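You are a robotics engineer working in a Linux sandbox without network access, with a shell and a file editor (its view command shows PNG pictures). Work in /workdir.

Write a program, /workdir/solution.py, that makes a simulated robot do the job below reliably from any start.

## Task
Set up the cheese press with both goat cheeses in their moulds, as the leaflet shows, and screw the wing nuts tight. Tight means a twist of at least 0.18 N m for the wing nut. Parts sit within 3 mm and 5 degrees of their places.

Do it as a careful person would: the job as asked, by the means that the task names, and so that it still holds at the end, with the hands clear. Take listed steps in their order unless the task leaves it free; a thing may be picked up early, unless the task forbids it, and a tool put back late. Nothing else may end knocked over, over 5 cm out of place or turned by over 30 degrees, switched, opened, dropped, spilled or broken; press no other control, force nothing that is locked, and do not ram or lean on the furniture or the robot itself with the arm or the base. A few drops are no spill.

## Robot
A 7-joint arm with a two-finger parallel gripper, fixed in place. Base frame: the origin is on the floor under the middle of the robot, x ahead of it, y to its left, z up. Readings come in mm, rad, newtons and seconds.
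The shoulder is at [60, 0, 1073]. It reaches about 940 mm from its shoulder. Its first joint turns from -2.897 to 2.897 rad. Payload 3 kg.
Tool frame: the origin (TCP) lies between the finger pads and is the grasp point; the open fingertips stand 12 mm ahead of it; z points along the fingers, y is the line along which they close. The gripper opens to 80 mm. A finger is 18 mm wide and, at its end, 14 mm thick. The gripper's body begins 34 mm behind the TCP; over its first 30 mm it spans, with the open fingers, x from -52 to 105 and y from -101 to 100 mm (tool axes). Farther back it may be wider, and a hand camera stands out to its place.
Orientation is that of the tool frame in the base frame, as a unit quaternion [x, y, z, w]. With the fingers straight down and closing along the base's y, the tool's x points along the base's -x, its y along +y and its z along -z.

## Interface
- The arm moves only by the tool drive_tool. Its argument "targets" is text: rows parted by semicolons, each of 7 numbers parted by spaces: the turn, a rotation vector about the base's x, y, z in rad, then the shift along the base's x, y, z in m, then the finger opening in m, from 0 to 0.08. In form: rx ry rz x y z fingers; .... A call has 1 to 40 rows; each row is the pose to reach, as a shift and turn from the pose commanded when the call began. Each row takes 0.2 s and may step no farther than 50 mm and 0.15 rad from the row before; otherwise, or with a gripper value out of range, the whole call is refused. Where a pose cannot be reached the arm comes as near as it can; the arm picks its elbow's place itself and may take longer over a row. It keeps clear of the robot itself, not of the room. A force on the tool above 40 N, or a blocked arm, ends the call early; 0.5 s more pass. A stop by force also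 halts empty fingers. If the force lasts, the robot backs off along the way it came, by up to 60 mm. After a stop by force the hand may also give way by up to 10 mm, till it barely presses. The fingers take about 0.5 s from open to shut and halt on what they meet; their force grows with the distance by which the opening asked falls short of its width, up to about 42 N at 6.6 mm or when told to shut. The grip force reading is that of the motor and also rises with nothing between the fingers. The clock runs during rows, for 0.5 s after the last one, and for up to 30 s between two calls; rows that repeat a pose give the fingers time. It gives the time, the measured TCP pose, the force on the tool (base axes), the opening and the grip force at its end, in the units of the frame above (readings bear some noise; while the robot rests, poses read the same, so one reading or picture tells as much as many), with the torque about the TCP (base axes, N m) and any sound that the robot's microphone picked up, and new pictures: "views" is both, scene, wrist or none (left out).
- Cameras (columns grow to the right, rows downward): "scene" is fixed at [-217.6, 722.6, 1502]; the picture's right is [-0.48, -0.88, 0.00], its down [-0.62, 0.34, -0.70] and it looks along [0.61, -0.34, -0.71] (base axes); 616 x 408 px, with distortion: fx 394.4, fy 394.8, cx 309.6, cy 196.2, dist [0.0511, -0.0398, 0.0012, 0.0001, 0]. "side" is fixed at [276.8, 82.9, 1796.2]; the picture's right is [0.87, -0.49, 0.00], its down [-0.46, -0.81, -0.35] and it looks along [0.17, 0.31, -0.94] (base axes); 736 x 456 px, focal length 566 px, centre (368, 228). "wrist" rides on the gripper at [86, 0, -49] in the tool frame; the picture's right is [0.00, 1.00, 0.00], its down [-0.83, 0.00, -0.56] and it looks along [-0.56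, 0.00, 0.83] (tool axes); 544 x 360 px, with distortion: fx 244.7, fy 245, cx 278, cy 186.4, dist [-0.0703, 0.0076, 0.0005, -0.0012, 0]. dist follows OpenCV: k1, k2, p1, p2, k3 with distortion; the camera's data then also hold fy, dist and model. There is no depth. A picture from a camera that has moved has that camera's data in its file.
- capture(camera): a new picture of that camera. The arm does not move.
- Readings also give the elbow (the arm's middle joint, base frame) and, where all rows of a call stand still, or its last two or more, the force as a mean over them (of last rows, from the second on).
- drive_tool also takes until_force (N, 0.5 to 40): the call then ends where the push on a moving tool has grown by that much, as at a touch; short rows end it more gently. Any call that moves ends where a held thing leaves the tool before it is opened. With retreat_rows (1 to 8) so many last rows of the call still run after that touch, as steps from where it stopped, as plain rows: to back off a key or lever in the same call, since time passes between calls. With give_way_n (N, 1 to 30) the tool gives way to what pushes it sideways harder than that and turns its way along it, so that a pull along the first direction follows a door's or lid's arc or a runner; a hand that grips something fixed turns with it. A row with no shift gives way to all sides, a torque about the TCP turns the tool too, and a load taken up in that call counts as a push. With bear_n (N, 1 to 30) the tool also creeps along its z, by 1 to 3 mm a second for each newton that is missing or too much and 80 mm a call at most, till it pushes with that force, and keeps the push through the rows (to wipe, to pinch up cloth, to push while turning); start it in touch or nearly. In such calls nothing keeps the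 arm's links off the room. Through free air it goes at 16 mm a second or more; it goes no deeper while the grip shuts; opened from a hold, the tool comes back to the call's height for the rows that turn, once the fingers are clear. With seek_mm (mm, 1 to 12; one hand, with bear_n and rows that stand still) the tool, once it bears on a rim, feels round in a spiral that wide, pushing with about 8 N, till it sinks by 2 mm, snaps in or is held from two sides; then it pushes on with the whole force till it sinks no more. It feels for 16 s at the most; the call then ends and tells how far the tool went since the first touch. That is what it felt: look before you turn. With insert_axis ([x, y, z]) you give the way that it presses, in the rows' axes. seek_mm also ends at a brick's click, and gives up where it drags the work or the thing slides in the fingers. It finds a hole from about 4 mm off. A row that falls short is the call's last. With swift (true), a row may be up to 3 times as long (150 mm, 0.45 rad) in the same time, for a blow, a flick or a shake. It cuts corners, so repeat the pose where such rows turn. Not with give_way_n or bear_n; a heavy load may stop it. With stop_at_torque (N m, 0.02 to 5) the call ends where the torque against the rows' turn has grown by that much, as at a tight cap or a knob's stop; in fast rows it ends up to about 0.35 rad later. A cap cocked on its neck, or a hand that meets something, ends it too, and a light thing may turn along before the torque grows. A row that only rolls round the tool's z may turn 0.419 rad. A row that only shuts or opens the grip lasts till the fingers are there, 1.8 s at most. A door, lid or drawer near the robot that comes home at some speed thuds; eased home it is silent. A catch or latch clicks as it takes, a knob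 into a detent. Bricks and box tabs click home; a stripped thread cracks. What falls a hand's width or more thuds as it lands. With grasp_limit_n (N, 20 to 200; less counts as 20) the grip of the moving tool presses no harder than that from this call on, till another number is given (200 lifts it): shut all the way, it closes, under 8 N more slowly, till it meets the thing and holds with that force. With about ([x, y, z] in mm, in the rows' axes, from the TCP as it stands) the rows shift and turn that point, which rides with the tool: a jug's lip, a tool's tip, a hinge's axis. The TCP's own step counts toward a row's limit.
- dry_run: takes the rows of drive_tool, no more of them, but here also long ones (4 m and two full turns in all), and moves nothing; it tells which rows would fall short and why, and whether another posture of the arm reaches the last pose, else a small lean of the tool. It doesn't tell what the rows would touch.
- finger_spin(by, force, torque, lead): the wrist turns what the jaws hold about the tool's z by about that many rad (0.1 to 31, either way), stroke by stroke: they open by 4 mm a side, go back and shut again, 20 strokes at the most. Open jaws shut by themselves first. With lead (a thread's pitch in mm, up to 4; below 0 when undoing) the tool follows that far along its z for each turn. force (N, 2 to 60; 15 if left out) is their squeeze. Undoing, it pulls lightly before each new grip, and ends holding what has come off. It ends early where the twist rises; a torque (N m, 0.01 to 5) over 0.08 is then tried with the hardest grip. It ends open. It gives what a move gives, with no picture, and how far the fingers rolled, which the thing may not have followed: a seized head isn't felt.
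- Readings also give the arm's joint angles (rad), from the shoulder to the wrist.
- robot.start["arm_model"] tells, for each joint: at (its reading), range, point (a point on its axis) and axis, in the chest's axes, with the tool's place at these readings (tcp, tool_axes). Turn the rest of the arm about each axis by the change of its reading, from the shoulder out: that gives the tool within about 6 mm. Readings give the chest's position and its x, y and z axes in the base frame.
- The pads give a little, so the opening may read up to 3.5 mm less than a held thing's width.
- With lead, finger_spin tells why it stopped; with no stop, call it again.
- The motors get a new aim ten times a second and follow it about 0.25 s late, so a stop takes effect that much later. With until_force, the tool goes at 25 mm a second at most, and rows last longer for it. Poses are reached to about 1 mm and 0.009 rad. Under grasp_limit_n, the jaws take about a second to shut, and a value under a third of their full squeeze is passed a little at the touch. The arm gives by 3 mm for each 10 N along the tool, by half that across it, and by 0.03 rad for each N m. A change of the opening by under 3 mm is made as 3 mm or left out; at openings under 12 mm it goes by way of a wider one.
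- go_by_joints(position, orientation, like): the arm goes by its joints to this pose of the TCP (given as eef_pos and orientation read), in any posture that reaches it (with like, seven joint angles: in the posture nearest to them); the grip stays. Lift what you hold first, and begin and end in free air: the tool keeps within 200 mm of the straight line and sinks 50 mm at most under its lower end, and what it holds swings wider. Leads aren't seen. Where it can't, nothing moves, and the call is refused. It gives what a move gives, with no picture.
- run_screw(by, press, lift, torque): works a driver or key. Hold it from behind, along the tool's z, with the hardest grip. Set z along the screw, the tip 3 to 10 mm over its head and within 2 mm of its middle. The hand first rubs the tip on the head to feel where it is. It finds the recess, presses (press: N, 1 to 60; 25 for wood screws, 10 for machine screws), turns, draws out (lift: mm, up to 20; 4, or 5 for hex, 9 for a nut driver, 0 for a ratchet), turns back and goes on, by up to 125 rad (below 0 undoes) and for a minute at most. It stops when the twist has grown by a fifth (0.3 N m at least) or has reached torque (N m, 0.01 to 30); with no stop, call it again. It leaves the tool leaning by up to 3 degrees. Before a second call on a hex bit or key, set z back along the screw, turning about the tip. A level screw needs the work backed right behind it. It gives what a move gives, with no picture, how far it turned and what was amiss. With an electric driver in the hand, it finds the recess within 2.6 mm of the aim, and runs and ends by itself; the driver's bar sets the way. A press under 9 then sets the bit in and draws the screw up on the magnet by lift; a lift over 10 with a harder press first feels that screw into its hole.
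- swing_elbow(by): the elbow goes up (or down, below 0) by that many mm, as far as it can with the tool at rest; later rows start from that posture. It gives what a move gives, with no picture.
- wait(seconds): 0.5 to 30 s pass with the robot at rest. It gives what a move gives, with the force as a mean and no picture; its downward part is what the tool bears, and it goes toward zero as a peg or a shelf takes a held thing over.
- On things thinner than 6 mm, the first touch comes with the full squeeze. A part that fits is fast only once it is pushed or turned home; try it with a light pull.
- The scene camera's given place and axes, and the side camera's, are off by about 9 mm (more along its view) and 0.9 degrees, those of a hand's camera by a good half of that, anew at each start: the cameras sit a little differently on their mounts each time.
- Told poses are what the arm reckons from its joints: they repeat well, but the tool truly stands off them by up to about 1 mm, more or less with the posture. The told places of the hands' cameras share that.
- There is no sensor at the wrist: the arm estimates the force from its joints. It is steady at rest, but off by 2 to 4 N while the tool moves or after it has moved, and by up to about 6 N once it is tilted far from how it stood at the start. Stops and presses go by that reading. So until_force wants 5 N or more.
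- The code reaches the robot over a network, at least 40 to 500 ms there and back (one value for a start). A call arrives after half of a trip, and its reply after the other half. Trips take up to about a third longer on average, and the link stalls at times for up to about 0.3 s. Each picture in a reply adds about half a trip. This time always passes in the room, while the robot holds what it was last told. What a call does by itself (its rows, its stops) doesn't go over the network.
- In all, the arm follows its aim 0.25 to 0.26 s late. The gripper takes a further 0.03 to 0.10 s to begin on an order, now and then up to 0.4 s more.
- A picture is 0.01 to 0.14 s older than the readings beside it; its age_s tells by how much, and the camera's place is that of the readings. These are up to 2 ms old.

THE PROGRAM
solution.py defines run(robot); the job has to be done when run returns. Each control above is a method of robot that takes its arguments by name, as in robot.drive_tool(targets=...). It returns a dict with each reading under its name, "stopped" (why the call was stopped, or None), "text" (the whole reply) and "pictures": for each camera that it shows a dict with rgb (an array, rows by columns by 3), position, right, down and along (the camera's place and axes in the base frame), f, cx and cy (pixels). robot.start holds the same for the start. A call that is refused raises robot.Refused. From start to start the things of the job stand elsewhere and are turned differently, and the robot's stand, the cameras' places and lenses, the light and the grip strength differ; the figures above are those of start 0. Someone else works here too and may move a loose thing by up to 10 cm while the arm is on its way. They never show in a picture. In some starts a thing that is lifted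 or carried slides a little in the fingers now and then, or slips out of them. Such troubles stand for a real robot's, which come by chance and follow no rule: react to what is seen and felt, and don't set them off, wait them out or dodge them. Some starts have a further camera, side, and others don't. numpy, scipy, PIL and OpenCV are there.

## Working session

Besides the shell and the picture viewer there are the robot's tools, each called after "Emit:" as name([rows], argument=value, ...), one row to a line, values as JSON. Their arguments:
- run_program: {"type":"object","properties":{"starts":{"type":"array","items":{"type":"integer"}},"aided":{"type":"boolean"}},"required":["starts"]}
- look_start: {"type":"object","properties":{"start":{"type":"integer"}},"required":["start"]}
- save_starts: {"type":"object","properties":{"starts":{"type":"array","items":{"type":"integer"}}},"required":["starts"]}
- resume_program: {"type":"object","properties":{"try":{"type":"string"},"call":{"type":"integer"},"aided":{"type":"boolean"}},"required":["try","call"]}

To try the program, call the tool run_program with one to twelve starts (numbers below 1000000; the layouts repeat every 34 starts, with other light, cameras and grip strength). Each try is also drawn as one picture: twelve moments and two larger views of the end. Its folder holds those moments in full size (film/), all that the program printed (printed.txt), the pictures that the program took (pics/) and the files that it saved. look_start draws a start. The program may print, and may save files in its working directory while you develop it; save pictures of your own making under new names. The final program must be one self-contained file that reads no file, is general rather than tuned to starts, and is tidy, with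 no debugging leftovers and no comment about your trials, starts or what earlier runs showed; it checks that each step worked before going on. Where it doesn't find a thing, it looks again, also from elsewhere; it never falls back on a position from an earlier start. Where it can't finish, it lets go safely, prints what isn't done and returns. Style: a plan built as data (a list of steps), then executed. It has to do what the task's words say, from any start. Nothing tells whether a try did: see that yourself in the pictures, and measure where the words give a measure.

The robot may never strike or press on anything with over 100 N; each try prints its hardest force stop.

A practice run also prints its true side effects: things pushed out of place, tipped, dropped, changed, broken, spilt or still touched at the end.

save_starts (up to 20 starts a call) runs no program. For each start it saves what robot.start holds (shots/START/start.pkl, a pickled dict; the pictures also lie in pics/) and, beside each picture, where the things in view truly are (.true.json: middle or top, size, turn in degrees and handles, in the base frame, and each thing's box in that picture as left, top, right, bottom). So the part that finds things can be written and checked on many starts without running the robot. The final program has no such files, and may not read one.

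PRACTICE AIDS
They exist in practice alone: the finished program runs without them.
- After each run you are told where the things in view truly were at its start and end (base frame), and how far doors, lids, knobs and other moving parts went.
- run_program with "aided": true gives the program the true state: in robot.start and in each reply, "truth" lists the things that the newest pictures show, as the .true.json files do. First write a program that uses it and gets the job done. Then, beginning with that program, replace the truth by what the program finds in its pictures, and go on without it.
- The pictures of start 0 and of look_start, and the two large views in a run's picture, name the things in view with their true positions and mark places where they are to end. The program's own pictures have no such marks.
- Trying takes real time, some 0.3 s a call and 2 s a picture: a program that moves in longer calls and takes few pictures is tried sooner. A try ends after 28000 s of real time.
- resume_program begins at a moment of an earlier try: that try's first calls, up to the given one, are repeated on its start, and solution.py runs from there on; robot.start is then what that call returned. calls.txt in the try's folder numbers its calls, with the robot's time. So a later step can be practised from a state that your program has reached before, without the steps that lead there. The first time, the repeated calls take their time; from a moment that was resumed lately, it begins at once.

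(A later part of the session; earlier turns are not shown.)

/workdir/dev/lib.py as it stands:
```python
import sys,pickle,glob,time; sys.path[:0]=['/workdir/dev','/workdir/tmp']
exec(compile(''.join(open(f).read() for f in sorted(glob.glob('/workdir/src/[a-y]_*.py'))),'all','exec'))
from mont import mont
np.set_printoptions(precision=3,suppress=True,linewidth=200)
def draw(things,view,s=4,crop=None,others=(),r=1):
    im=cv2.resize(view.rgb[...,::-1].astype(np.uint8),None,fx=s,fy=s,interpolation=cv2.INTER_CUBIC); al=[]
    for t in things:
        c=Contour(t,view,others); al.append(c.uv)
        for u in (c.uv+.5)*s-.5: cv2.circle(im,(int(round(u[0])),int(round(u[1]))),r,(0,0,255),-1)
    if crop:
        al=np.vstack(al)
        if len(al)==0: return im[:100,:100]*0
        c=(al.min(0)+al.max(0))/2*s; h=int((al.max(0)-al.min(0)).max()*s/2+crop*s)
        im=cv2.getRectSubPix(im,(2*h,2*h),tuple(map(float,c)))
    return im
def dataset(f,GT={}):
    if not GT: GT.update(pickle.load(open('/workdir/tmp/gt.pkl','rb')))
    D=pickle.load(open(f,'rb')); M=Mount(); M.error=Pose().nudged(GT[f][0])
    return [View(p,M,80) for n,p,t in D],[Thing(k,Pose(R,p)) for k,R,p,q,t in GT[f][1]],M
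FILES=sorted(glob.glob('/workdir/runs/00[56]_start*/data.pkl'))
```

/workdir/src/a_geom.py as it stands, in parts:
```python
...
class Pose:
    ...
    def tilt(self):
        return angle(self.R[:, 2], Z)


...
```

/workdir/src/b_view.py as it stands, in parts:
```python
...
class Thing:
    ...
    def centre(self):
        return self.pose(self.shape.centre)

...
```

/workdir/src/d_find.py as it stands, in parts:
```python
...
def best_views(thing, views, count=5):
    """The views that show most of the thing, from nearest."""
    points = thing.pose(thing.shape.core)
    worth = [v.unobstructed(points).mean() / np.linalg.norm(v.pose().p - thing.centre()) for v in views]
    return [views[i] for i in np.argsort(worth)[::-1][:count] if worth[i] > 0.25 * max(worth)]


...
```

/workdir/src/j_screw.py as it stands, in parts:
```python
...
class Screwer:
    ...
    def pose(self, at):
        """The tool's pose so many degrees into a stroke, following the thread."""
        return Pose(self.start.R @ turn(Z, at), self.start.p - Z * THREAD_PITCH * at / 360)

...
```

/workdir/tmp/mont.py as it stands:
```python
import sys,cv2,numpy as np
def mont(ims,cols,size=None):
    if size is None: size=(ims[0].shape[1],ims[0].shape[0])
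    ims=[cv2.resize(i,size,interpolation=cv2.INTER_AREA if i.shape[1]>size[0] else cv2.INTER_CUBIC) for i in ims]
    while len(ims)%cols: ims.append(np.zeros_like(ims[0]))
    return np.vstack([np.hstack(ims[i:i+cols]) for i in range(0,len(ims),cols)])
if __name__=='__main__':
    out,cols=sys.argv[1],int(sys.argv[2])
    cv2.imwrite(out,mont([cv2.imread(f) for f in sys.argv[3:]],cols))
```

Emit:
run_program(starts=[1,2,3,5], aided=true)

```text
start 1: the program ran to its end; ended at 819 s after 270 calls; force stops 0; side effects: none; picture: runs/019_start1/film.png
truly, at the start (base frame, mm): cheese press base middle [553.0, -189.0, 802.0], turned -94.0 degrees; whey pan middle [463.0, 56.0, 757.0], turned -68.0 degrees; cheese mould middle [625.0, 131.0, 775.0], turned -174.0 degrees; fresh goat cheese middle [671.0, -462.0, 765.0], turned -125.0 degrees; wooden follower middle [573.0, -413.0, 768.0], turned 108.0 degrees; cheese mould middle [484.0, 198.0, 775.0], turned 24.0 degrees; fresh goat cheese middle [506.0, -480.0, 765.0], turned -90.0 degrees; wooden follower middle [589.0, -480.0, 768.0], turned -90.0 degrees; pressure bar middle [684.0, 96.0, 763.0], turned -93.0 degrees; wing nut middle [694.0, -333.0, 749.0], turned -63.0 degrees; wing nut middle [697.0, -535.0, 749.0], turned 159.0 degrees; curd board middle [581.0, -435.0, 744.0], turned -90.0 degrees
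truly, at the end (base frame, mm): cheese press base middle [552.0, -189.0, 802.0], turned -94.0 degrees; whey pan middle [553.0, -189.0, 764.0], turned 86.0 degrees; cheese mould middle [550.0, -232.0, 786.0], turned 81.0 degrees; fresh goat cheese middle [551.0, -231.0, 780.0], turned 89.0 degrees; wooden follower middle [557.0, -146.0, 817.0], turned 30.0 degrees; cheese mould middle [556.0, -147.0, 786.0], turned -143.0 degrees; fresh goat cheese middle [556.0, -145.0, 780.0], turned -135.0 degrees; wooden follower middle [550.0, -232.0, 817.0], turned 31.0 degrees; pressure bar middle [553.0, -189.0, 844.0], turned -94.0 degrees; wing nut middle [560.0, -87.0, 863.0], turned -96.0 degrees; wing nut middle [545.0, -291.0, 863.0], turned -14.0 degrees; cheese press leaflet middle [843.0, -195.0, 873.0], turned -89.0 degrees; curd board middle [581.0, -435.0, 744.0], turned -90.0 degrees; mould board middle [589.0, 101.0, 748.0], turned -93.0 degrees
The nut took a twist of 0.44 N m.
The nut took a twist of 0.43 N m.
The press is set up and both nuts are tight.

start 2: the program ran to its end; ended at 786 s after 273 calls; force stops 0; side effects: none; picture: runs/019_start2/film.png
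truly, at the start (base frame, mm): cheese press base middle [573.0, 319.0, 802.0], turned -45.0 degrees; whey pan middle [304.0, 486.0, 756.0], turned 165.0 degrees; cheese mould middle [341.0, 667.0, 775.0], turned 171.0 degrees; fresh goat cheese middle [704.0, 153.0, 765.0], turned -45.0 degrees; wooden follower middle [763.0, 212.0, 768.0], turned -45.0 degrees; cheese mould middle [430.0, 588.0, 775.0], turned 43.0 degrees; fresh goat cheese middle [776.0, 6.0, 761.0], turned 119.0 degrees; wooden follower middle [817.0, 175.0, 768.0], turned -126.0 degrees; pressure bar middle [453.0, 662.0, 763.0], turned -44.0 degrees; wing nut middle [747.0, 316.0, 749.0], turned -13.0 degrees; wing nut middle [904.0, 169.0, 757.0], turned 35.0 degrees
truly, at the end (base frame, mm): cheese press base middle [573.0, 319.0, 802.0], turned -45.0 degrees; whey pan middle [573.0, 319.0, 764.0], turned 135.0 degrees; cheese mould middle [602.0, 290.0, 786.0], turned -92.0 degrees; fresh goat cheese middle [541.0, 350.0, 780.0], turned 142.0 degrees; wooden follower middle [542.0, 349.0, 817.0], turned -98.0 degrees; cheese mould middle [543.0, 349.0, 786.0], turned -143.0 degrees; fresh goat cheese middle [601.0, 289.0, 780.0], turned 133.0 degrees; wooden follower middle [602.0, 289.0, 817.0], turned -15.0 degrees; pressure bar middle [573.0, 320.0, 844.0], turned -45.0 degrees; wing nut middle [501.0, 391.0, 863.0], turned 104.0 degrees; wing nut middle [645.0, 246.0, 862.0], turned -160.0 degrees; cheese press leaflet middle [803.0, 541.0, 873.0], turned -46.0 degrees; curd board middle [789.0, 174.0, 744.0], turned -45.0 degrees; mould board middle [388.0, 594.0, 748.0], turned -44.0 degrees
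Looking for the follower again.
The nut stuck 4 mm above its place.
The nut took a twist of 0.42 N m.
The nut took a twist of 0.47 N m.
The press is set up and both nuts are tight.

start 3: the program ran to its end; ended at 777 s after 264 calls; force stops 0; side effects: none; picture: runs/019_start3/film.png
truly, at the start (base frame, mm): cheese press base middle [581.0, -30.0, 802.0], turned -90.0 degrees; whey pan middle [527.0, 183.0, 757.0], turned -3.0 degrees; cheese mould middle [523.0, 327.0, 775.0], turned -103.0 degrees; fresh goat cheese middle [556.0, -240.0, 765.0], turned -90.0 degrees; wooden follower middle [618.0, -207.0, 768.0], turned 2.0 degrees; cheese mould middle [623.0, 352.0, 775.0], turned -69.0 degrees; fresh goat cheese middle [556.0, -330.0, 765.0], turned -90.0 degrees; wooden follower middle [630.0, -393.0, 765.0], turned -176.0 degrees; pressure bar middle [672.0, 155.0, 755.0], turned -93.0 degrees; wing nut middle [699.0, -308.0, 757.0], turned -175.0 degrees; wing nut middle [760.0, -191.0, 749.0], turned 81.0 degrees; curd board middle [631.0, -285.0, 744.0], turned -90.0 degrees
truly, at the end (base frame, mm): cheese press base middle [580.0, -30.0, 802.0], turned -90.0 degrees; whey pan middle [581.0, -30.0, 764.0], turned 90.0 degrees; cheese mould middle [581.0, 13.0, 786.0], turned -135.0 degrees; fresh goat cheese middle [580.0, -74.0, 780.0], turned -74.0 degrees; wooden follower middle [580.0, 14.0, 817.0], turned -37.0 degrees; cheese mould middle [581.0, -73.0, 786.0], turned -72.0 degrees; fresh goat cheese middle [580.0, 15.0, 780.0], turned -80.0 degrees; wooden follower middle [581.0, -74.0, 817.0], turned 36.0 degrees; pressure bar middle [581.0, -31.0, 844.0], turned -91.0 degrees; wing nut middle [581.0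, 72.0, 863.0], turned -59.0 degrees; wing nut middle [580.0, -132.0, 863.0], turned -150.0 degrees; cheese press leaflet middle [896.0, -18.0, 873.0], turned -91.0 degrees; mould board middle [641.0, 255.0, 748.0], turned -90.0 degrees; curd board middle [631.0, -285.0, 744.0], turned -90.0 degrees
Trying to put a cheese into the left mould: the cheese is not where it was.
Looking for the cheese again.
The nut took a twist of 0.42 N m.
The nut took a twist of 0.54 N m.
The press is set up and both nuts are tight.

start 5: the program ran to its end; ended at 825 s after 302 calls; force stops 0; side effects: none; picture: runs/019_start5/film.png
truly, at the start (base frame, mm): cheese press base middle [588.0, -75.0, 802.0], turned -91.0 degrees; whey pan middle [541.0, 239.0, 757.0], turned -104.0 degrees; cheese mould middle [671.0, 292.0, 775.0], turned 151.0 degrees; fresh goat cheese middle [556.0, -290.0, 765.0], turned -90.0 degrees; wooden follower middle [649.0, -241.0, 768.0], turned -101.0 degrees; cheese mould middle [528.0, 98.0, 775.0], turned -79.0 degrees; fresh goat cheese middle [556.0, -380.0, 765.0], turned -90.0 degrees; wooden follower middle [638.0, -448.0, 764.0], turned 81.0 degrees; pressure bar middle [736.0, 205.0, 763.0], turned -90.0 degrees; wing nut middle [684.0, -363.0, 757.0], turned -122.0 degrees; wing nut middle [758.0, -437.0, 749.0], turned 144.0 degrees; mould board middle [641.0, 205.0, 748.0], turned -90.0 degrees
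truly, at the end (base frame, mm): cheese press base middle [588.0, -76.0, 802.0], turned -90.0 degrees; whey pan middle [588.0, -76.0, 764.0], turned -91.0 degrees; cheese mould middle [589.0, -118.0, 786.0], turned 80.0 degrees; fresh goat cheese middle [589.0, -34.0, 780.0], turned -170.0 degrees; wooden follower middle [589.0, -119.0, 817.0], turned -58.0 degrees; cheese mould middle [589.0, -33.0, 786.0], turned -108.0 degrees; fresh goat cheese middle [590.0, -118.0, 780.0], turned 62.0 degrees; wooden follower middle [589.0, -34.0, 817.0], turned -87.0 degrees; pressure bar middle [589.0, -75.0, 844.0], turned -91.0 degrees; wing nut middle [587.0, -178.0, 862.0], turned 94.0 degrees; wing nut middle [588.0, 26.0, 864.0], turned 88.0 degrees; cheese press leaflet middle [899.0, -94.0, 873.0], turned -91.0 degrees; mould board middle [641.0, 205.0, 748.0], turned -90.0 degrees; curd board middle [631.0, -337.0, 744.0], turned -90.0 degrees
Looking for the mould again.
Trying to put a follower on the left cheese: the hand was stopped on its way (stopped in row 9: the held thing left the tool; the commanded pose is now the measured one).
Looking for the follower again.
Trying to set a wing nut on the left rod: the hand was stopped on its way (stopped in row 18: the held thing left the tool; the commanded pose is now the measured one).
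Looking for the nut again.
The nut took a twist of 0.57 N m.
The nut took a twist of 0.46 N m.
The press is set up and both nuts are tight.
```

```bash
cd /workdir && grep -v '#' runs/019_start5/log.txt | cut -c1-170; ls runs/019_start5
```

```text
   0 STEP find the press and its parts call 0
  87 SURVEY mount d[-0.9 -0.9 -1.3] r[-0.0 -0.3 -0.2] base [587.5 -75.2 740.7] base:0.84 leaf:0.92 moul:0.49 curd:0.82 pan:0.69 moul:0.88 moul:0.87 chee:0.94 chee:0.94 ba
  87 STEP set the pan on the base call 11
 116 INSPECT pan True q0.71 [540.7 239.2 755.8] d[-0.5 -0.8 -0.3] r[-0.0 -1.2 0.1] tilt 0 roll -0 err[-0.3 0.2 -1.2] tilt 0.4/0
 117 CHOOSE pan final w2 o14 c0.0  lean 0
 121 REFIT pan q0.76 d[0.1 -0.1 0.1] r[-0.1 -0.2 0.1] err[-0.2 0.2 -1.0] tilt 0.2/0
 139 EXAM q0.72 d[-0.4 -0.3 0.2] r[0.2 -0.2 -0.1]
 139 REFIT base None d[0.0 0.0 0.0] r[0.0 0.0 0.0] err[-0.4 -0.3 0.2] tilt 0.1/0
 146 LETGO gap -2.1 lean 0
 149 REFIT pan q0.75 d[-0.0 0.9 -2.0] r[0.3 -0.7 -0.1] err[-0.6 0.7 -1.3] tilt 0.7/0
 149 SEATED pan 0 True q0.72 [-0.9 -0.1 -2.0] tilt 0.7
 149 STEP stand the left mould in the pan call 22
 159 INSPECT mould True q0.86 [527.5 98.1 775.1] d[-0.2 0.2 0.4] r[0.1 0.0 -10.1] tilt 0 roll -0 err[-0.5 0.1 0.1] tilt 0.3/0
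 159 CHOOSE mould final w56 o70 c1.0  lean 0
 164 REFIT mould q0.85 d[-0.0 -0.2 0.4] r[-0.1 0.0 0.9] err[-0.5 -0.0 0.5] tilt 0.2/0
 177 EXAM q0.73 d[-0.1 -0.0 -0.4] r[-0.1 -0.5 0.0]
 177 REFIT base q0.84 d[0.1 -0.1 -0.4] r[0.1 -0.0 0.0] err[-0.3 -0.5 -0.3] tilt 0.1/0
 183 LETGO gap 0.2 lean 1
 186 REFIT mould q0.74 d[0.2 1.4 -0.7] r[1.9 0.1 -0.6] err[-0.7 1.1 -0.4] tilt 2.0/0
 186 SEATED mould -1 True q0.73 [-0.5 0.2 -0.8] tilt 2.0
 186 STEP stand the right mould in the pan call 33
 197 INSPECT mould False q0.87 [670.9 292.2 775.3] d[0.0 0.0 0.0] r[0.0 0.0 0.0] tilt 0 roll -0 err[85.9 0.2 0.3] tilt 0.4/0
 208 REFOUND mould q0.90 [584.5 292.1 774.6] tilt 0 roll -0
 219 INSPECT mould True q0.89 [584.6 292.0 775.1] d[0.0 -0.2 0.6] r[-0.2 0.1 -6.2] tilt 0 roll -0 err[-0.4 0.0 0.1] tilt 0.2/0
 219 CHOOSE mould final w56 o70 c1.0  lean 0
 224 REFIT mould q0.84 d[0.0 0.1 0.2] r[-0.0 -0.1 -1.2] err[-0.5 0.1 0.3] tilt 0.1/0
 241 EXAM q0.83 d[0.2 -0.3 -0.5] r[-0.2 -0.4 0.4]
 241 REFIT base q0.81 d[-0.5 0.3 0.8] r[0.0 0.0 0.1] err[-0.8 -0.2 0.5] tilt 0.1/0
 248 LETGO gap -0.3 lean 1
 252 REFIT mould q0.75 d[-0.6 -0.4 -0.4] r[-0.3 -0.1 0.2] err[-0.8 0.6 0.6] tilt 0.2/0
 252 SEATED mould 1 True q0.83 [0.3 -0.6 -0.4] tilt 0.2
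 252 STEP put a cheese into the left mould call 49
 260 INSPECT cheese True q0.96 [555.7 -289.5 764.5] d[0.3 0.8 0.0] r[0.3 -0.2 -3.8] tilt 0 roll -0 err[-0.3 0.5 -0.5] tilt 0.4/0
 262 CHOOSE cheese final w46 o60 c1.0  lean 0
 267 REFIT cheese q0.94 d[-0.0 -0.2 -0.0] r[0.4 0.2 1.6] err[-0.3 0.3 -0.5] tilt 0.8/0
 285 EXAM q0.89 d[-0.0 0.3 -0.0] r[0.4 0.2 0.0]
 285 REFIT mould q0.69 d[-0.3 0.4 -0.1] r[0.1 0.2 -0.0] err[-0.9 1.4 -0.5] tilt 2.1/0
 290 LETGO gap 32.4 lean 0
 294 REFIT cheese q0.83 d[0.0 0.6 -0.7] r[-1.8 -1.6 0.0] err[-1.2 0.5 0.4] tilt 2.3/0
 294 SEATED cheese -1 True q0.89 [-1.1 -0.4 -0.7] tilt 2.3
 294 STEP put a cheese into the right mould call 61
 303 INSPECT cheese True q0.98 [555.6 -379.7 764.1] d[0.5 0.5 -0.4] r[-0.1 -0.7 2.4] tilt 0 roll -0 err[-0.4 0.3 -0.9] tilt 0.1/0
 304 CHOOSE cheese final w46 o60 c1.0  lean 0
 313 REFIT cheese q0.90 d[-0.2 -0.4 0.3] r[-0.7 0.1 -0.3] err[-0.6 0.2 -0.7] tilt 0.6/0
 333 EXAM q0.95 d[-0.4 -0.7 -0.1] r[-0.5 1.4 0.6]
 333 REFIT mould q0.79 d[-0.2 -0.3 -0.5] r[0.3 0.1 -0.1] err[-0.9 0.1 0.1] tilt 0.1/0
 339 LETGO gap 31.9 lean 2
 343 REFIT cheese q0.87 d[0.7 -0.2 -0.0] r[2.5 3.3 -0.0] err[-2.2 -0.9 0.9] tilt 4.2/0
 343 SEATED cheese 1 True q0.95 [0.9 1.7 -0.1] tilt 4.2
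 343 STEP put a follower on the left cheese call 72
 351 INSPECT follower True q0.88 [648.3 -240.7 768.3] d[-0.4 0.3 0.3] r[-0.2 0.4 8.5] tilt 0 roll -0 err[-0.7 0.3 0.3] tilt 0.2/0
 351 CHOOSE follower final w22 o36 c1.0  lean 0
 356 REFIT follower q0.94 d[0.1 0.0 -0.1] r[0.1 -0.1 0.6] err[-0.6 0.4 0.2] tilt 0.3/0
 368 SETBACK the hand was stopped on its way (stopped in row 9: the held thing left the tool; the commanded pose is now the measured one)
 368 STEP free the hand call 79
 370 STEP put a follower on the left cheese call 81
 379 INSPECT follower True q0.88 [637.5 -447.7 764.4] d[-0.3 0.2 -0.3] r[0.3 3.5 -9.0] tilt 13 roll -13 err[-0.5 0.3 0.4] tilt 13.3/13
 380 CHOOSE follower final w22 o36 c1.3  lean 5
 383 REFIT follower q0.87 d[0.0 -0.0 0.1] r[-0.1 0.0 0.1] err[-0.5 0.3 0.5] tilt 13.2/13
 403 EXAM q0.87 d[1.0 -0.4 1.9] r[-0.6 0.1 -0.2]
 403 REFIT mould q0.70 d[-0.2 0.2 -0.1] r[-0.5 0.1 0.1] err[-0.1 0.9 -0.6] tilt 1.6/0
 410 LETGO gap 0.2 lean 10
 413 REFIT follower q0.79 d[0.5 -0.3 -0.2] r[0.6 0.2 0.1] err[-0.4 0.7 0.9] tilt 0.8/0
 413 SEATED follower -1 True q0.87 [0.5 0.5 -0.2] tilt 0.8
 413 STEP put a follower on the right cheese call 92
 427 REFOUND follower q0.86 [641.8 -224.2 764.5] tilt 14 roll 14
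 438 INSPECT follower True q0.89 [642.0 -224.3 765.1] d[0.1 -0.2 0.7] r[-0.3 1.4 4.7] tilt 14 roll 14 err[-0.0 0.7 0.1] tilt 13.9/14
 438 CHOOSE follower final w22 o36 c1.3  lean 5
 443 REFIT follower q0.92 d[0.0 0.1 0.0] r[-0.0 -0.3 -1.2] err[0.0 0.8 0.2] tilt 13.9/14
 454 EXAM q0.88 d[0.1 0.4 -0.2] r[-0.1 0.4 0.1]
 454 REFIT mould q0.76 d[1.4 0.2 -0.2] r[-0.4 0.9 0.2] err[-0.1 -0.5 -0.0] tilt 0.9/0
 460 LETGO gap -0.3 lean 11
 463 REFIT follower q0.88 d[0.1 -0.6 -0.4] r[-0.1 -0.2 -0.5] err[-0.7 0.1 0.6] tilt 0.2/0
 463 SEATED follower 1 True q0.88 [0.5 -0.0 -0.4] tilt 0.2
 463 STEP lay the bar over the rods call 106
 473 INSPECT bar True q0.94 [735.3 205.0 762.2] d[-0.8 -0.2 0.2] r[0.0 -0.1 -0.0] tilt 0 roll -0 err[-0.7 -0.0 -0.8] tilt 0.3/0
 474 CHOOSE bar final w30 o44 c3.7  lean 0
 479 REFIT bar q0.94 d[0.1 -0.0 0.1] r[-0.1 0.4 0.0] err[-0.5 -0.0 -0.7] tilt 0.2/0
 490 EXAM q0.92 d[-0.2 0.0 -0.2] r[0.1 0.0 0.2]
 490 REFIT base q0.87 d[0.2 0.3 -0.6] r[-0.0 -0.0 -0.1] err[-0.6 0.1 -0.1] tilt 0.1/0
 496 LETGO gap -0.7 lean 0
 499 REFIT bar q0.95 d[0.7 -0.2 -0.5] r[0.1 0.2 0.1] err[0.1 -0.2 -0.1] tilt 0.3/0
 499 SEATED bar 0 True q0.92 [0.2 0.7 -0.5] tilt 0.3
 499 STEP set a wing nut on the left rod call 117
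 506 INSPECT nut True q0.83 [681.7 -365.3 756.9] d[-1.9 -2.2 -0.0] r[14.7 -9.2 -0.8] tilt 88 roll -17 err[-0.3 -0.3 -0.1] tilt 88.1/90
 508 CHOOSE nut final w45 o65 c3.5  lean 0
 512 REFIT nut q0.88 d[-0.0 -0.1 -0.1] r[-0.3 -1.0 -0.4] err[-0.3 -0.3 -0.4] tilt 89.1/90
 527 SETBACK the hand was stopped on its way (stopped in row 18: the held thing left the tool; the commanded pose is now the measured one)
 527 STEP free the hand call 126
 528 STEP set a wing nut on the left rod call 128
 536 INSPECT nut True q0.88 [757.4 -437.1 748.8] d[-0.4 -0.0 1.2] r[0.9 -0.3 0.8] tilt 90 roll 17 err[-0.6 -0.1 -0.2] tilt 90.4/90
 538 CHOOSE nut rest w13 o33 c1.9 makeshift lean 15
 541 REFIT nut q0.87 d[-0.0 -0.0 -0.0] r[0.4 -0.0 0.1] err[-0.6 -0.1 -0.1] tilt 90.1/90
 567 EXAM q0.86 d[-0.4 -0.4 0.2] r[0.4 -0.2 -0.1]
 572 LETGO gap 0.2 lean 15
 583 INSPECT nut True q0.76 [645.7 -344.8 756.7] d[1.0 0.8 0.6] r[1.6 -0.4 1.2] tilt 90 roll 16 err[-0.3 0.2 -0.3] tilt 89.9/90
 585 CHOOSE nut final w45 o65 c3.3  lean 0
 589 REFIT nut q0.87 d[0.2 -0.1 0.3] r[-0.9 0.3 -0.2] err[-0.1 0.2 -0.1] tilt 90.1/90
 611 EXAM q0.88 d[0.7 0.2 -0.3] r[0.8 1.2 1.7]
 611 REFIT base None d[0.0 0.0 0.0] r[0.0 0.0 0.0] err[-0.6 0.1 -0.1] tilt 0.1/0
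 616 LETGO gap 0.3 lean 89
 620 REFIT nut q0.84 d[0.3 0.4 -0.4] r[0.2 0.9 -0.2] err[-0.2 0.4 -0.3] tilt 0.9/0
 620 SEATED nut -1 True q0.88 [-0.4 0.4 -0.4] tilt 0.9
 620 STEP set a wing nut on the right rod call 153
 635 REFOUND nut q0.78 [736.5 -152.5 748.5] tilt 90 roll 18
 644 INSPECT nut True q0.83 [736.3 -152.7 748.7] d[-0.1 -0.2 0.2] r[-0.1 0.1 -0.4] tilt 90 roll 18 err[-0.7 0.3 -0.3] tilt 90.4/90
 647 CHOOSE nut rest w13 o33 c2.1 makeshift lean 0
 652 REFIT nut q0.85 d[-0.1 -0.0 -0.1] r[0.1 0.2 0.1] err[-0.8 0.2 -0.4] tilt 90.6/90
 671 EXAM q0.93 d[-0.3 -0.5 -0.2] r[0.3 -0.2 0.6]
 677 LETGO gap 0.4 lean 0
 689 INSPECT nut True q0.78 [645.4 -314.3 756.5] d[0.3 1.5 0.6] r[1.3 -0.7 2.3] tilt 91 roll 17 err[-0.6 0.7 -0.5] tilt 91.2/90
 691 CHOOSE nut final w45 o65 c3.8  lean 0
 696 REFIT nut q0.87 d[0.1 -0.3 0.1] r[-0.3 0.7 -0.7] err[-0.5 0.5 -0.2] tilt 90.5/90
 713 EXAM q0.87 d[0.5 -0.4 -0.1] r[0.8 0.6 1.4]
 713 REFIT base None d[0.0 0.0 0.0] r[0.0 0.0 0.0] err[-0.6 0.1 -0.1] tilt 0.1/0
 717 LETGO gap 1.0 lean 91
 721 REFIT nut q0.52 d[0.7 -1.5 -0.7] r[3.7 -0.9 1.9] err[-0.0 -1.2 0.1] tilt 3.9/0
 721 SEATED nut 1 True q0.87 [2.2 0.6 -0.7] tilt 3.9
 721 STEP run the left nut down to the bar call 180
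 731 INSPECT nut True q0.85 [588.3 26.4 870.3] d[-0.3 -1.1 -0.3] r[-0.4 -0.8 0.7] tilt 0 roll -0 err[0.3 0.4 -0.7] tilt 0.2/0
 731 SEATED nut -1 True q0.85 [0.6 -0.0 -0.8] tilt 0.2
 731 GAP -1 6.75
 735 REFIT nut q0.83 d[-0.2 -0.1 0.2] r[0.5 0.9 0.1] err[0.4 0.2 -0.5] tilt 1.1/0
 878 INSPECT nut True q0.84 [588.3 26.3 863.9] d[0.1 0.2 0.4] r[0.5 -1.1 175.5] tilt 1 roll 0 err[0.3 0.3 -0.1] tilt 0.8/0
 878 SEATED nut -1 True q0.84 [0.7 0.0 -7.1] tilt 0.8
 878 GAP -1 0.37
 878 STEP run the right nut down to the bar call 223
 887 INSPECT nut True q0.85 [587.1 -177.5 869.3] d[-0.2 1.0 -0.8] r[-1.7 4.9 -126.7] tilt 1 roll -0 err[0.1 0.5 -0.7] tilt 0.5/0
 887 SEATED nut 1 True q0.85 [0.5 0.7 -1.4] tilt 0.5
 887 GAP 1 6.08
 890 REFIT nut q0.89 d[0.1 0.0 -0.0] r[-0.1 -0.4 -0.2] err[0.1 0.6 -0.7] tilt 0.2/0
1024 INSPECT nut True q0.78 [587.7 -177.7 863.2] d[0.4 -0.3 -0.0] r[-0.6 0.5 -5.4] tilt 1 roll -0 err[-0.3 0.3 -0.8] tilt 0.8/0
1024 SEATED nut 1 True q0.78 [0.7 1.2 -7.5] tilt 0.8
1024 GAP 1 -0.02
1024 STEP tighten the right nut call 260
1033 INSPECT nut True q0.78 [587.8 -177.8 863.0] d[0.1 -0.0 -0.3] r[0.8 0.0 -0.1] tilt 1 roll 0 err[-0.2 0.2 -1.0] tilt 0.6/0
1033 SEATED nut 1 True q0.78 [0.8 1.4 -7.8] tilt 0.6
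1033 GAP 1 -0.28
1038 REFIT nut q0.84 d[-0.3 -0.0 0.6] r[-0.0 -0.3 0.1] err[-0.6 0.2 -0.4] tilt 0.3/0
1124 TIGHT 0.57 calls 16
1127 STEP tighten the left nut call 283
1136 INSPECT nut True q0.84 [588.2 26.1 864.0] d[-0.0 -0.4 0.0] r[-0.6 -0.3 0.4] tilt 0 roll 0 err[0.2 0.1 -0.0] tilt 0.2/0
1136 SEATED nut -1 True q0.84 [1.0 -0.1 -7.1] tilt 0.2
1136 GAP -1 0.39
1141 REFIT nut q0.88 d[-0.1 -0.1 0.0] r[-0.2 0.4 -0.2] err[0.3 0.0 -0.0] tilt 0.4/0
1207 TIGHT 0.46 calls 8
1210 STEP check the finished press call 298
1221 SEATED pan 0 True q0.77 [0.5 0.3 -1.0] tilt 0.6
1221 SEATED mould -1 True q0.68 [-0.2 0.4 -0.9] tilt 1.1
1221 SEATED mould 1 True q0.74 [0.9 1.0 -0.4] tilt 0.4
1221 SEATED follower -1 True q0.52 [0.1 0.6 0.1] tilt 0.6
1221 SEATED follower 1 True q0.63 [0.8 0.3 -0.0] tilt 0.9
1221 SEATED bar 0 True q0.81 [0.3 1.1 -0.5] tilt 0.5
1221 SEATED nut 1 True q0.40 [1.0 0.8 -8.8] tilt 0.5
1221 SEATED nut -1 True q0.46 [0.8 -0.2 -7.5] tilt 1.1
1221 STEP lift the hand clear call 301
1223 END [('base', [588.0, -76.0, 802.0], 0), (' pan', [588.0, -76.0, 764.0], 0), ('ould', [589.0, -118.0, 786.0], 0), ('eese', [589.0, -34.0, 780.0], 0), ('ower', [589.0
calls.txt
film
film.png
log.txt
pics
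printed.txt
solution.py
state_106.pkl
state_11.pkl
state_117.pkl
state_128.pkl
state_153.pkl
state_180.pkl
state_22.pkl
state_223.pkl
state_260.pkl
state_283.pkl
state_298.pkl
state_301.pkl
state_33.pkl
state_49.pkl
state_61.pkl
state_72.pkl
state_81.pkl
state_92.pkl
tape.pkl
```

View /workdir/runs/019_start5/film.png

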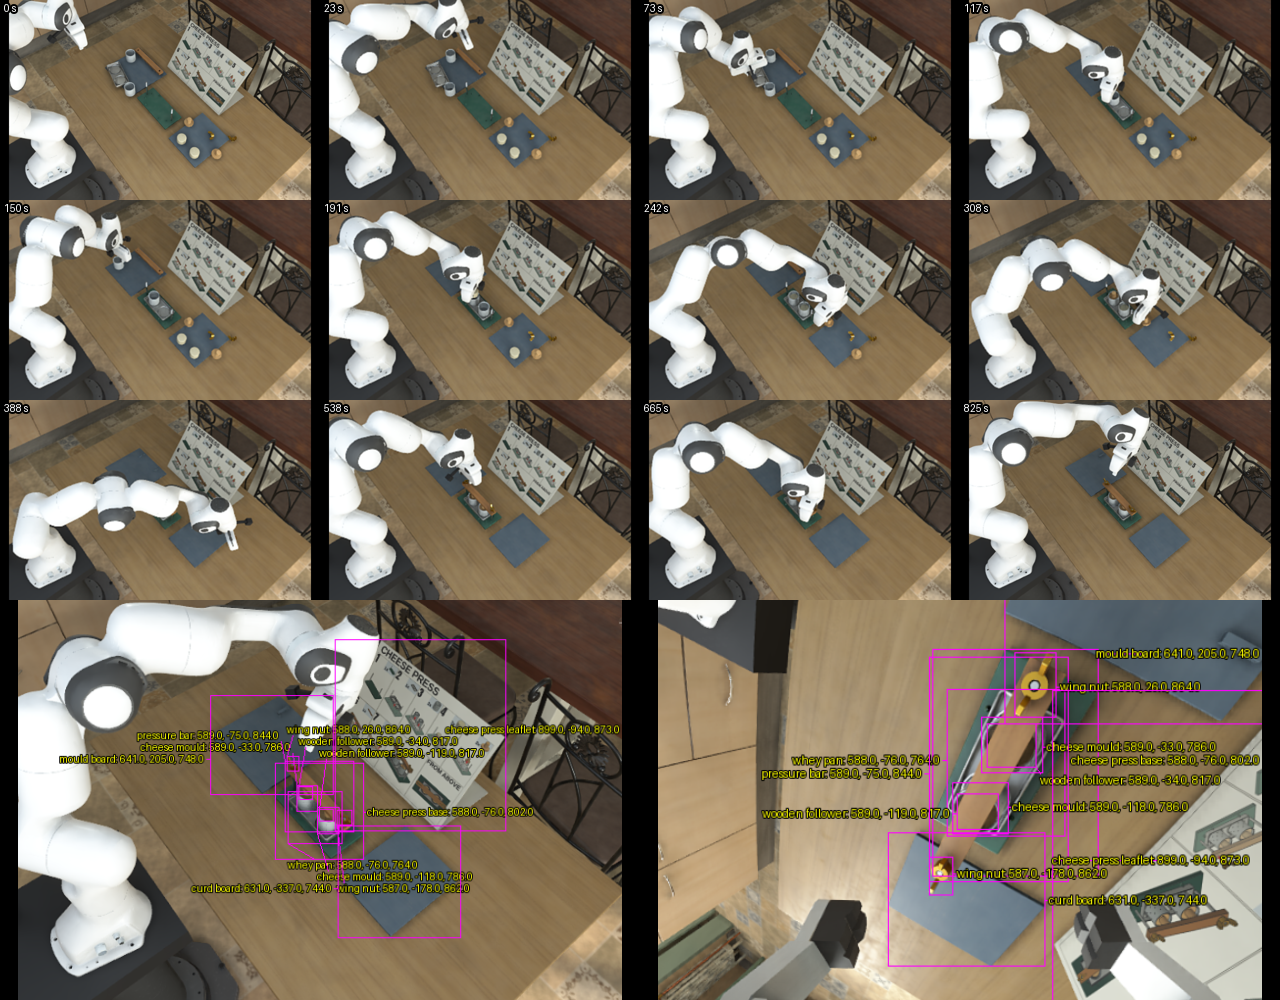

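```bash
cd /workdir && grep -E '#(7[5-9]|8[01]|12[0-8]) ' runs/019_start5/log.txt | cut -c1-250; python3 - <<'E'
import pickle
T=pickle.load(open('/workdir/runs/019_start5/tape.pkl','rb'))
for n in (79,126):
    print(T[n][2]['text'][:900]); print([ (t['name'],t['centre'],t['tilt']) for t in T[n][2].get('truth',[])])
E
for s in 1 2 3; do echo == $s; grep -v '#' runs/019_start$s/log.txt | grep -E 'SURVEY|CHOOSE|SETBACK|REFOUND|False|TIGHT|GAP' | cut -c1-230; done
```

```text
 356 #75 drive 13 {'views': 'wrist'} t242 [648.6 -241.2 815.4] F[-1.4 -0.9 0.0] M0.08 w36.5 g0.1 q3 -0.86 q7 0.58 
 358 #76 drive 5 {'until_force': 8} t244 [647.9 -241.1 785.1] F[0.4 -0.3 0.8] M0.03 w36.5 g0.1 q3 -0.82 q7 0.56 
 360 #77 drive 2 {'grasp_limit_n': 200} t245 [648.4 -240.9 785.1] F[1.1 -0.5 1.9] M0.03 w20.8 g24.6 q3 -0.82 q7 0.56 
 363 #78 drive 5  t246 [649.1 -240.9 805.4] F[0.1 -0.5 0.3] M0.07 w20.8 g24.2 q3 -0.85 q7 0.57 
 368 #79 drive 36 {'views': 'wrist'} t249 [636.4 -198.2 873.3] F[-1.2 -2.5 0.7] M0.02 w0.0 g16.1 q3 -0.86 q7 -0.06 stopped in row 9: the held thing left the tool; the commanded pose is now the measured one
 369 #80 drive 2  t250 [636.5 -198.2 873.4] F[-1.3 -2.0 0.9] M0.02 w30.1 g0.0 q3 -0.86 q7 -0.06 
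 370 #81 drive 3  t251 [636.4 -198.4 889.9] F[0.5 -0.7 -2.4] M0.07 w30.1 g0.0 q3 -0.89 q7 -0.04 
 511 #120 drive 3 {'views': 'wrist'} t365 [674.4 -361.4 791.9] F[1.4 0.8 -0.4] M-0.08 w65.0 g0.0 q3 -0.70 q7 -0.35 
 513 #121 drive 5 {'until_force': 8} t367 [675.2 -361.1 761.6] F[-0.2 -1.3 3.2] M-0.01 w65.0 g0.0 q3 -0.66 q7 -0.35 
 515 #122 drive 10 {'until_force': 6} t369 [675.8 -360.9 759.0] F[-0.9 -0.2 1.1] M-0.02 w65.0 g0.1 q3 -0.66 q7 -0.35 stopped in row 7: the force on the tool changed by as much as was asked; the commanded pose now lies on the row's line, as far along 
 516 #123 drive 2  t370 [674.7 -361.2 759.2] F[0.2 -0.2 -0.1] M0.08 w65.0 g0.0 q3 -0.66 q7 -0.36 
 518 #124 drive 2 {'grasp_limit_n': 200} t372 [674.6 -361.5 759.6] F[-0.9 -0.3 0.2] M0.08 w43.5 g23.5 q3 -0.65 q7 -0.37 
 520 #125 drive 5  t374 [674.7 -361.5 779.9] F[1.7 -0.1 -1.0] M0.01 w43.5 g24.0 q3 -0.67 q7 -0.36 
 527 #126 drive 29 {'views': 'wrist'} t378 [627.9 -145.1 921.7] F[-1.5 -2.0 0.2] M-0.05 w0.0 g18.5 q3 -1.15 q7 -0.46 stopped in row 18: the held thing left the tool; the commanded pose is now the measured one
 528 #127 drive 2  t379 [627.7 -145.3 921.6] F[-0.8 -2.1 -0.8] M-0.11 w30.1 g0.1 q3 -1.15 q7 -0.46 
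 528 #128 drive 2  t380 [627.7 -145.5 922.6] F[-0.6 -2.7 -0.4] M-0.10 w30.1 g0.1 q3 -1.15 q7 -0.46 
time_s: 249.0
eef_pos: [636.4, -198.2, 873.3]
orientation: [0.345, 0.939, 0.001, -0.002]
wrist_force: [-1.2, -2.5, 0.7]
moment: [0.27, -0.13, 0.02]
grip_width: 0.0
gripper_force: 16.1
joint angles: [0.471, 0.665, -0.86, 1.953, 0.677, 0.845, -0.059]
elbow: [299.8, 52.0, 1288.8]
joints allow a turn about the tool's z of: [2.269, -4.538]
chest position: [0.3, 0.1, 1072.9]
chest axes: [[1.0, 0.0, 0.0], [0.0, 1.0, 0.0], [0.0, 0.0, 1.0]]
stopped in row 9: the held thing left the tool; the commanded pose is now the measured one
[('cheese press base', [588.0, -75.0, 802.0], 0), ('whey pan', [588.0, -75.0, 764.0], 0), ('cheese mould', [588.0, -117.0, 786.0], 0), ('fresh goat cheese', [589.0, -33.0, 780.0], 0), ('wooden follower', [642.0, -225.0, 765.0], 14), ('cheese mould', [588.0, -33.0, 786.0], 0), ('fresh goat cheese', [590.0, -118.0, 780.0], 0), ('wooden follower', [638.0, -448.0, 764.0], 13), ('pressure bar', [736.0, 205.0, 763.0], 0), ('wing nut', [682.0, -365.0, 757.0], 90), ('wing nut', [758.0, -437.0, 749.0], 90), ('curd board', [631.0, -335.0, 744.0], 0), ('cheese press leaflet', [899.0, -94.0, 873.0], 0), ('mould board', [641.0, 205.0, 748.0], 0)]
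time_s: 377.9
eef_pos: [627.9, -145.1, 921.7]
orientation: [-0.214, 0.886, -0.369, -0.181]
wrist_force: [-1.5, -2.0, 0.2]
moment: [0.27, -0.05, -0.05]
grip_width: 0.0
gripper_force: 18.5
joint angles: [0.986, 0.862, -1.147, 2.019, -0.089, 0.857, -0.461]
elbow: [267.0, 177.0, 1253.1]
joints allow a turn about the tool's z of: [3.142, -3.665]
chest position: [0.3, 0.2, 1072.9]
chest axes: [[1.0, 0.0001, 0.0], [-0.0001, 1.0, 0.0], [0.0, 0.0, 1.0]]
heard: thud
stopped in row 18: the held thing left the tool; the commanded pose is now the measured one
[('cheese press base', [588.0, -75.0, 802.0], 0), ('whey pan', [588.0, -75.0, 764.0], 0), ('cheese mould', [588.0, -117.0, 786.0], 0), ('fresh goat cheese', [590.0, -34.0, 780.0], 0), ('wooden follower', [589.0, -118.0, 817.0], 0), ('cheese mould', [589.0, -33.0, 786.0], 0), ('fresh goat cheese', [590.0, -118.0, 780.0], 0), ('wooden follower', [589.0, -34.0, 817.0], 0), ('pressure bar', [588.0, -75.0, 844.0], 0), ('wing nut', [738.0, -153.0, 749.0], 94), ('wing nut', [758.0, -437.0, 749.0], 90), ('curd board', [631.0, -335.0, 744.0], 0), ('cheese press leaflet', [899.0, -94.0, 873.0], 0), ('mould board', [641.0, 205.0, 748.0], 0)]
== 1
  84 SURVEY mount d[-4.4 4.9 -2.0] r[-0.6 0.6 -0.3] base [552.5 -189.8 741.5] base:0.78 leaf:0.92 moul:0.50 curd:0.86 pan:0.69 moul:0.86 moul:0.85 chee:0.96 chee:0.93 bar:0.90 foll:0.83 foll:0.78 nut:0.74 nut:0.71
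 111 CHOOSE pan final w2 o14 c0.0  lean 0
 164 CHOOSE mould final w56 o70 c1.0  lean 0
 214 CHOOSE mould final w56 o70 c1.0  lean 0
 264 CHOOSE cheese final w46 o60 c1.0  lean 1
 309 CHOOSE cheese final w46 o60 c1.0  lean 1
 364 CHOOSE follower final w22 o36 c1.0  lean 0
 407 CHOOSE follower final w22 o36 c1.0  lean 0
 454 CHOOSE bar final w30 o44 c3.7  lean 0
 499 CHOOSE nut final w45 o65 c6.2  lean 0
 557 CHOOSE nut rest w13 o33 c2.1 makeshift lean 15
 596 CHOOSE nut final w45 o65 c4.0  lean 0
 643 GAP -1 7.39
 830 GAP -1 0.14
 840 GAP 1 5.74
 986 GAP 1 0.22
 995 GAP 1 0.27
1085 TIGHT 0.44 calls 15
1098 GAP -1 -0.63
1180 TIGHT 0.43 calls 13
== 2
  90 SURVEY mount d[-4.2 0.3 -2.2] r[-0.3 -0.2 0.4] base [573.6 319.4 740.6] base:0.78 leaf:0.91 moul:0.54 curd:0.85 pan:0.66 moul:0.87 moul:0.85 chee:0.93 chee:0.84 bar:0.85 foll:0.80 foll:0.79 nut:0.74 nut:0.66
 119 CHOOSE pan final w2 o14 c0.0  lean 6
 164 CHOOSE mould final w56 o70 c1.0  lean 0
 219 CHOOSE mould final w56 o70 c1.0  lean 0
 266 CHOOSE cheese final w46 o60 c1.0  lean 2
 318 CHOOSE cheese final w46 o60 c1.0  lean 13
 358 CHOOSE follower final w22 o36 c1.0  lean 0
 402 INSPECT follower False q0.79 [817.4 175.0 768.4] d[0.0 0.0 0.0] r[0.0 0.0 0.0] tilt 1 roll 1 err[16.4 51.0 0.4] tilt 0.9/0
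 420 REFOUND follower q0.78 [800.7 123.4 768.3] tilt 1 roll -1
 429 CHOOSE follower final w22 o36 c1.0  lean 0
 473 CHOOSE bar final w30 o44 c3.7  lean 0
 509 CHOOSE nut final w45 o65 c5.7  lean 0
 548 CHOOSE nut rest w13 o33 c3.1 makeshift lean 25
 586 CHOOSE nut final w45 o65 c3.8  lean 0
 641 GAP -1 6.73
 803 GAP -1 0.23
 811 GAP 1 6.37
 961 GAP 1 -0.76
 972 GAP 1 0.57
1050 TIGHT 0.42 calls 11
1062 GAP -1 0.84
1142 TIGHT 0.47 calls 13
== 3
  91 SURVEY mount d[0.0 2.2 0.4] r[0.1 0.3 -0.2] base [581.0 -30.1 739.8] base:0.86 leaf:0.93 moul:0.60 curd:0.85 pan:0.70 moul:0.87 moul:0.86 chee:0.96 chee:0.95 bar:0.89 foll:0.85 foll:0.63 nut:0.78 nut:0.72
 117 CHOOSE pan final w2 o14 c0.4  lean 10
 180 CHOOSE mould final w56 o70 c1.0  lean 0
 219 CHOOSE mould final w56 o70 c1.0  lean 0
 263 CHOOSE cheese final w46 o60 c1.0  lean 0
 271 SETBACK the cheese is not where it was
 284 CHOOSE cheese final w46 o60 c1.0  lean 1
 334 REFOUND cheese q0.91 [602.2 -264.6 763.3] tilt 1 roll 0
 344 CHOOSE cheese final w46 o60 c1.0  lean 1
 386 CHOOSE follower final w22 o36 c1.0  lean 0
 426 CHOOSE follower final w22 o36 c1.0  lean 16
 476 CHOOSE bar final w30 o44 c3.7  lean 0
 513 CHOOSE nut final w45 o65 c3.7  lean 0
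 561 CHOOSE nut final w46 o66 c2.3  lean 5
 611 GAP -1 7.05
 799 GAP -1 -0.03
 809 GAP 1 6.07
 959 GAP 1 -0.12
 969 GAP 1 0.13
1067 TIGHT 0.42 calls 15
1079 GAP -1 -0.53
1171 TIGHT 0.54 calls 13
```

```bash
cd /workdir && cat > tmp/p1.py <<'E'
import sys; sys.path.insert(0,'/workdir/dev')
from lib import *
ims=[]
for n,kind in ((33,'bar'),(11,'bar'),(8,'nut')):
    f=[f for f in FILES if f.endswith(f'start{n}/data.pkl')][0]
    V,T,M=dataset(f)
    for t in T:
        if t.kind==kind and (kind=='bar' or t.pose.tilt()>120):
            print(n,kind,t.centre(),t.pose.tilt(),t.pose.R.round(2).tolist())
            v=best_views(t,V)[0]
            im=draw([t],v,3,crop=50 if kind=='nut' else 20,others=T); ims.append(cv2.resize(im,(500,500)))
cv2.imwrite('tmp/v.png',np.hstack(ims))
E
python3 tmp/p1.py
```

```text
33 bar [425.884 742.972 758.561] 28.219590127273072 [[-0.84, -0.46, 0.29], [0.55, -0.75, 0.37], [0.05, 0.47, 0.88]]
11 bar [780.895 423.748 750.644] 18.574742080059742 [[-0.03, -0.95, 0.32], [1.0, -0.03, 0.01], [0.0, 0.32, 0.95]]
8 nut [796.387 345.3   746.704] 133.11226202618533 [[-0.95, 0.2, 0.25], [0.32, 0.65, 0.69], [-0.03, 0.73, -0.68]]
```

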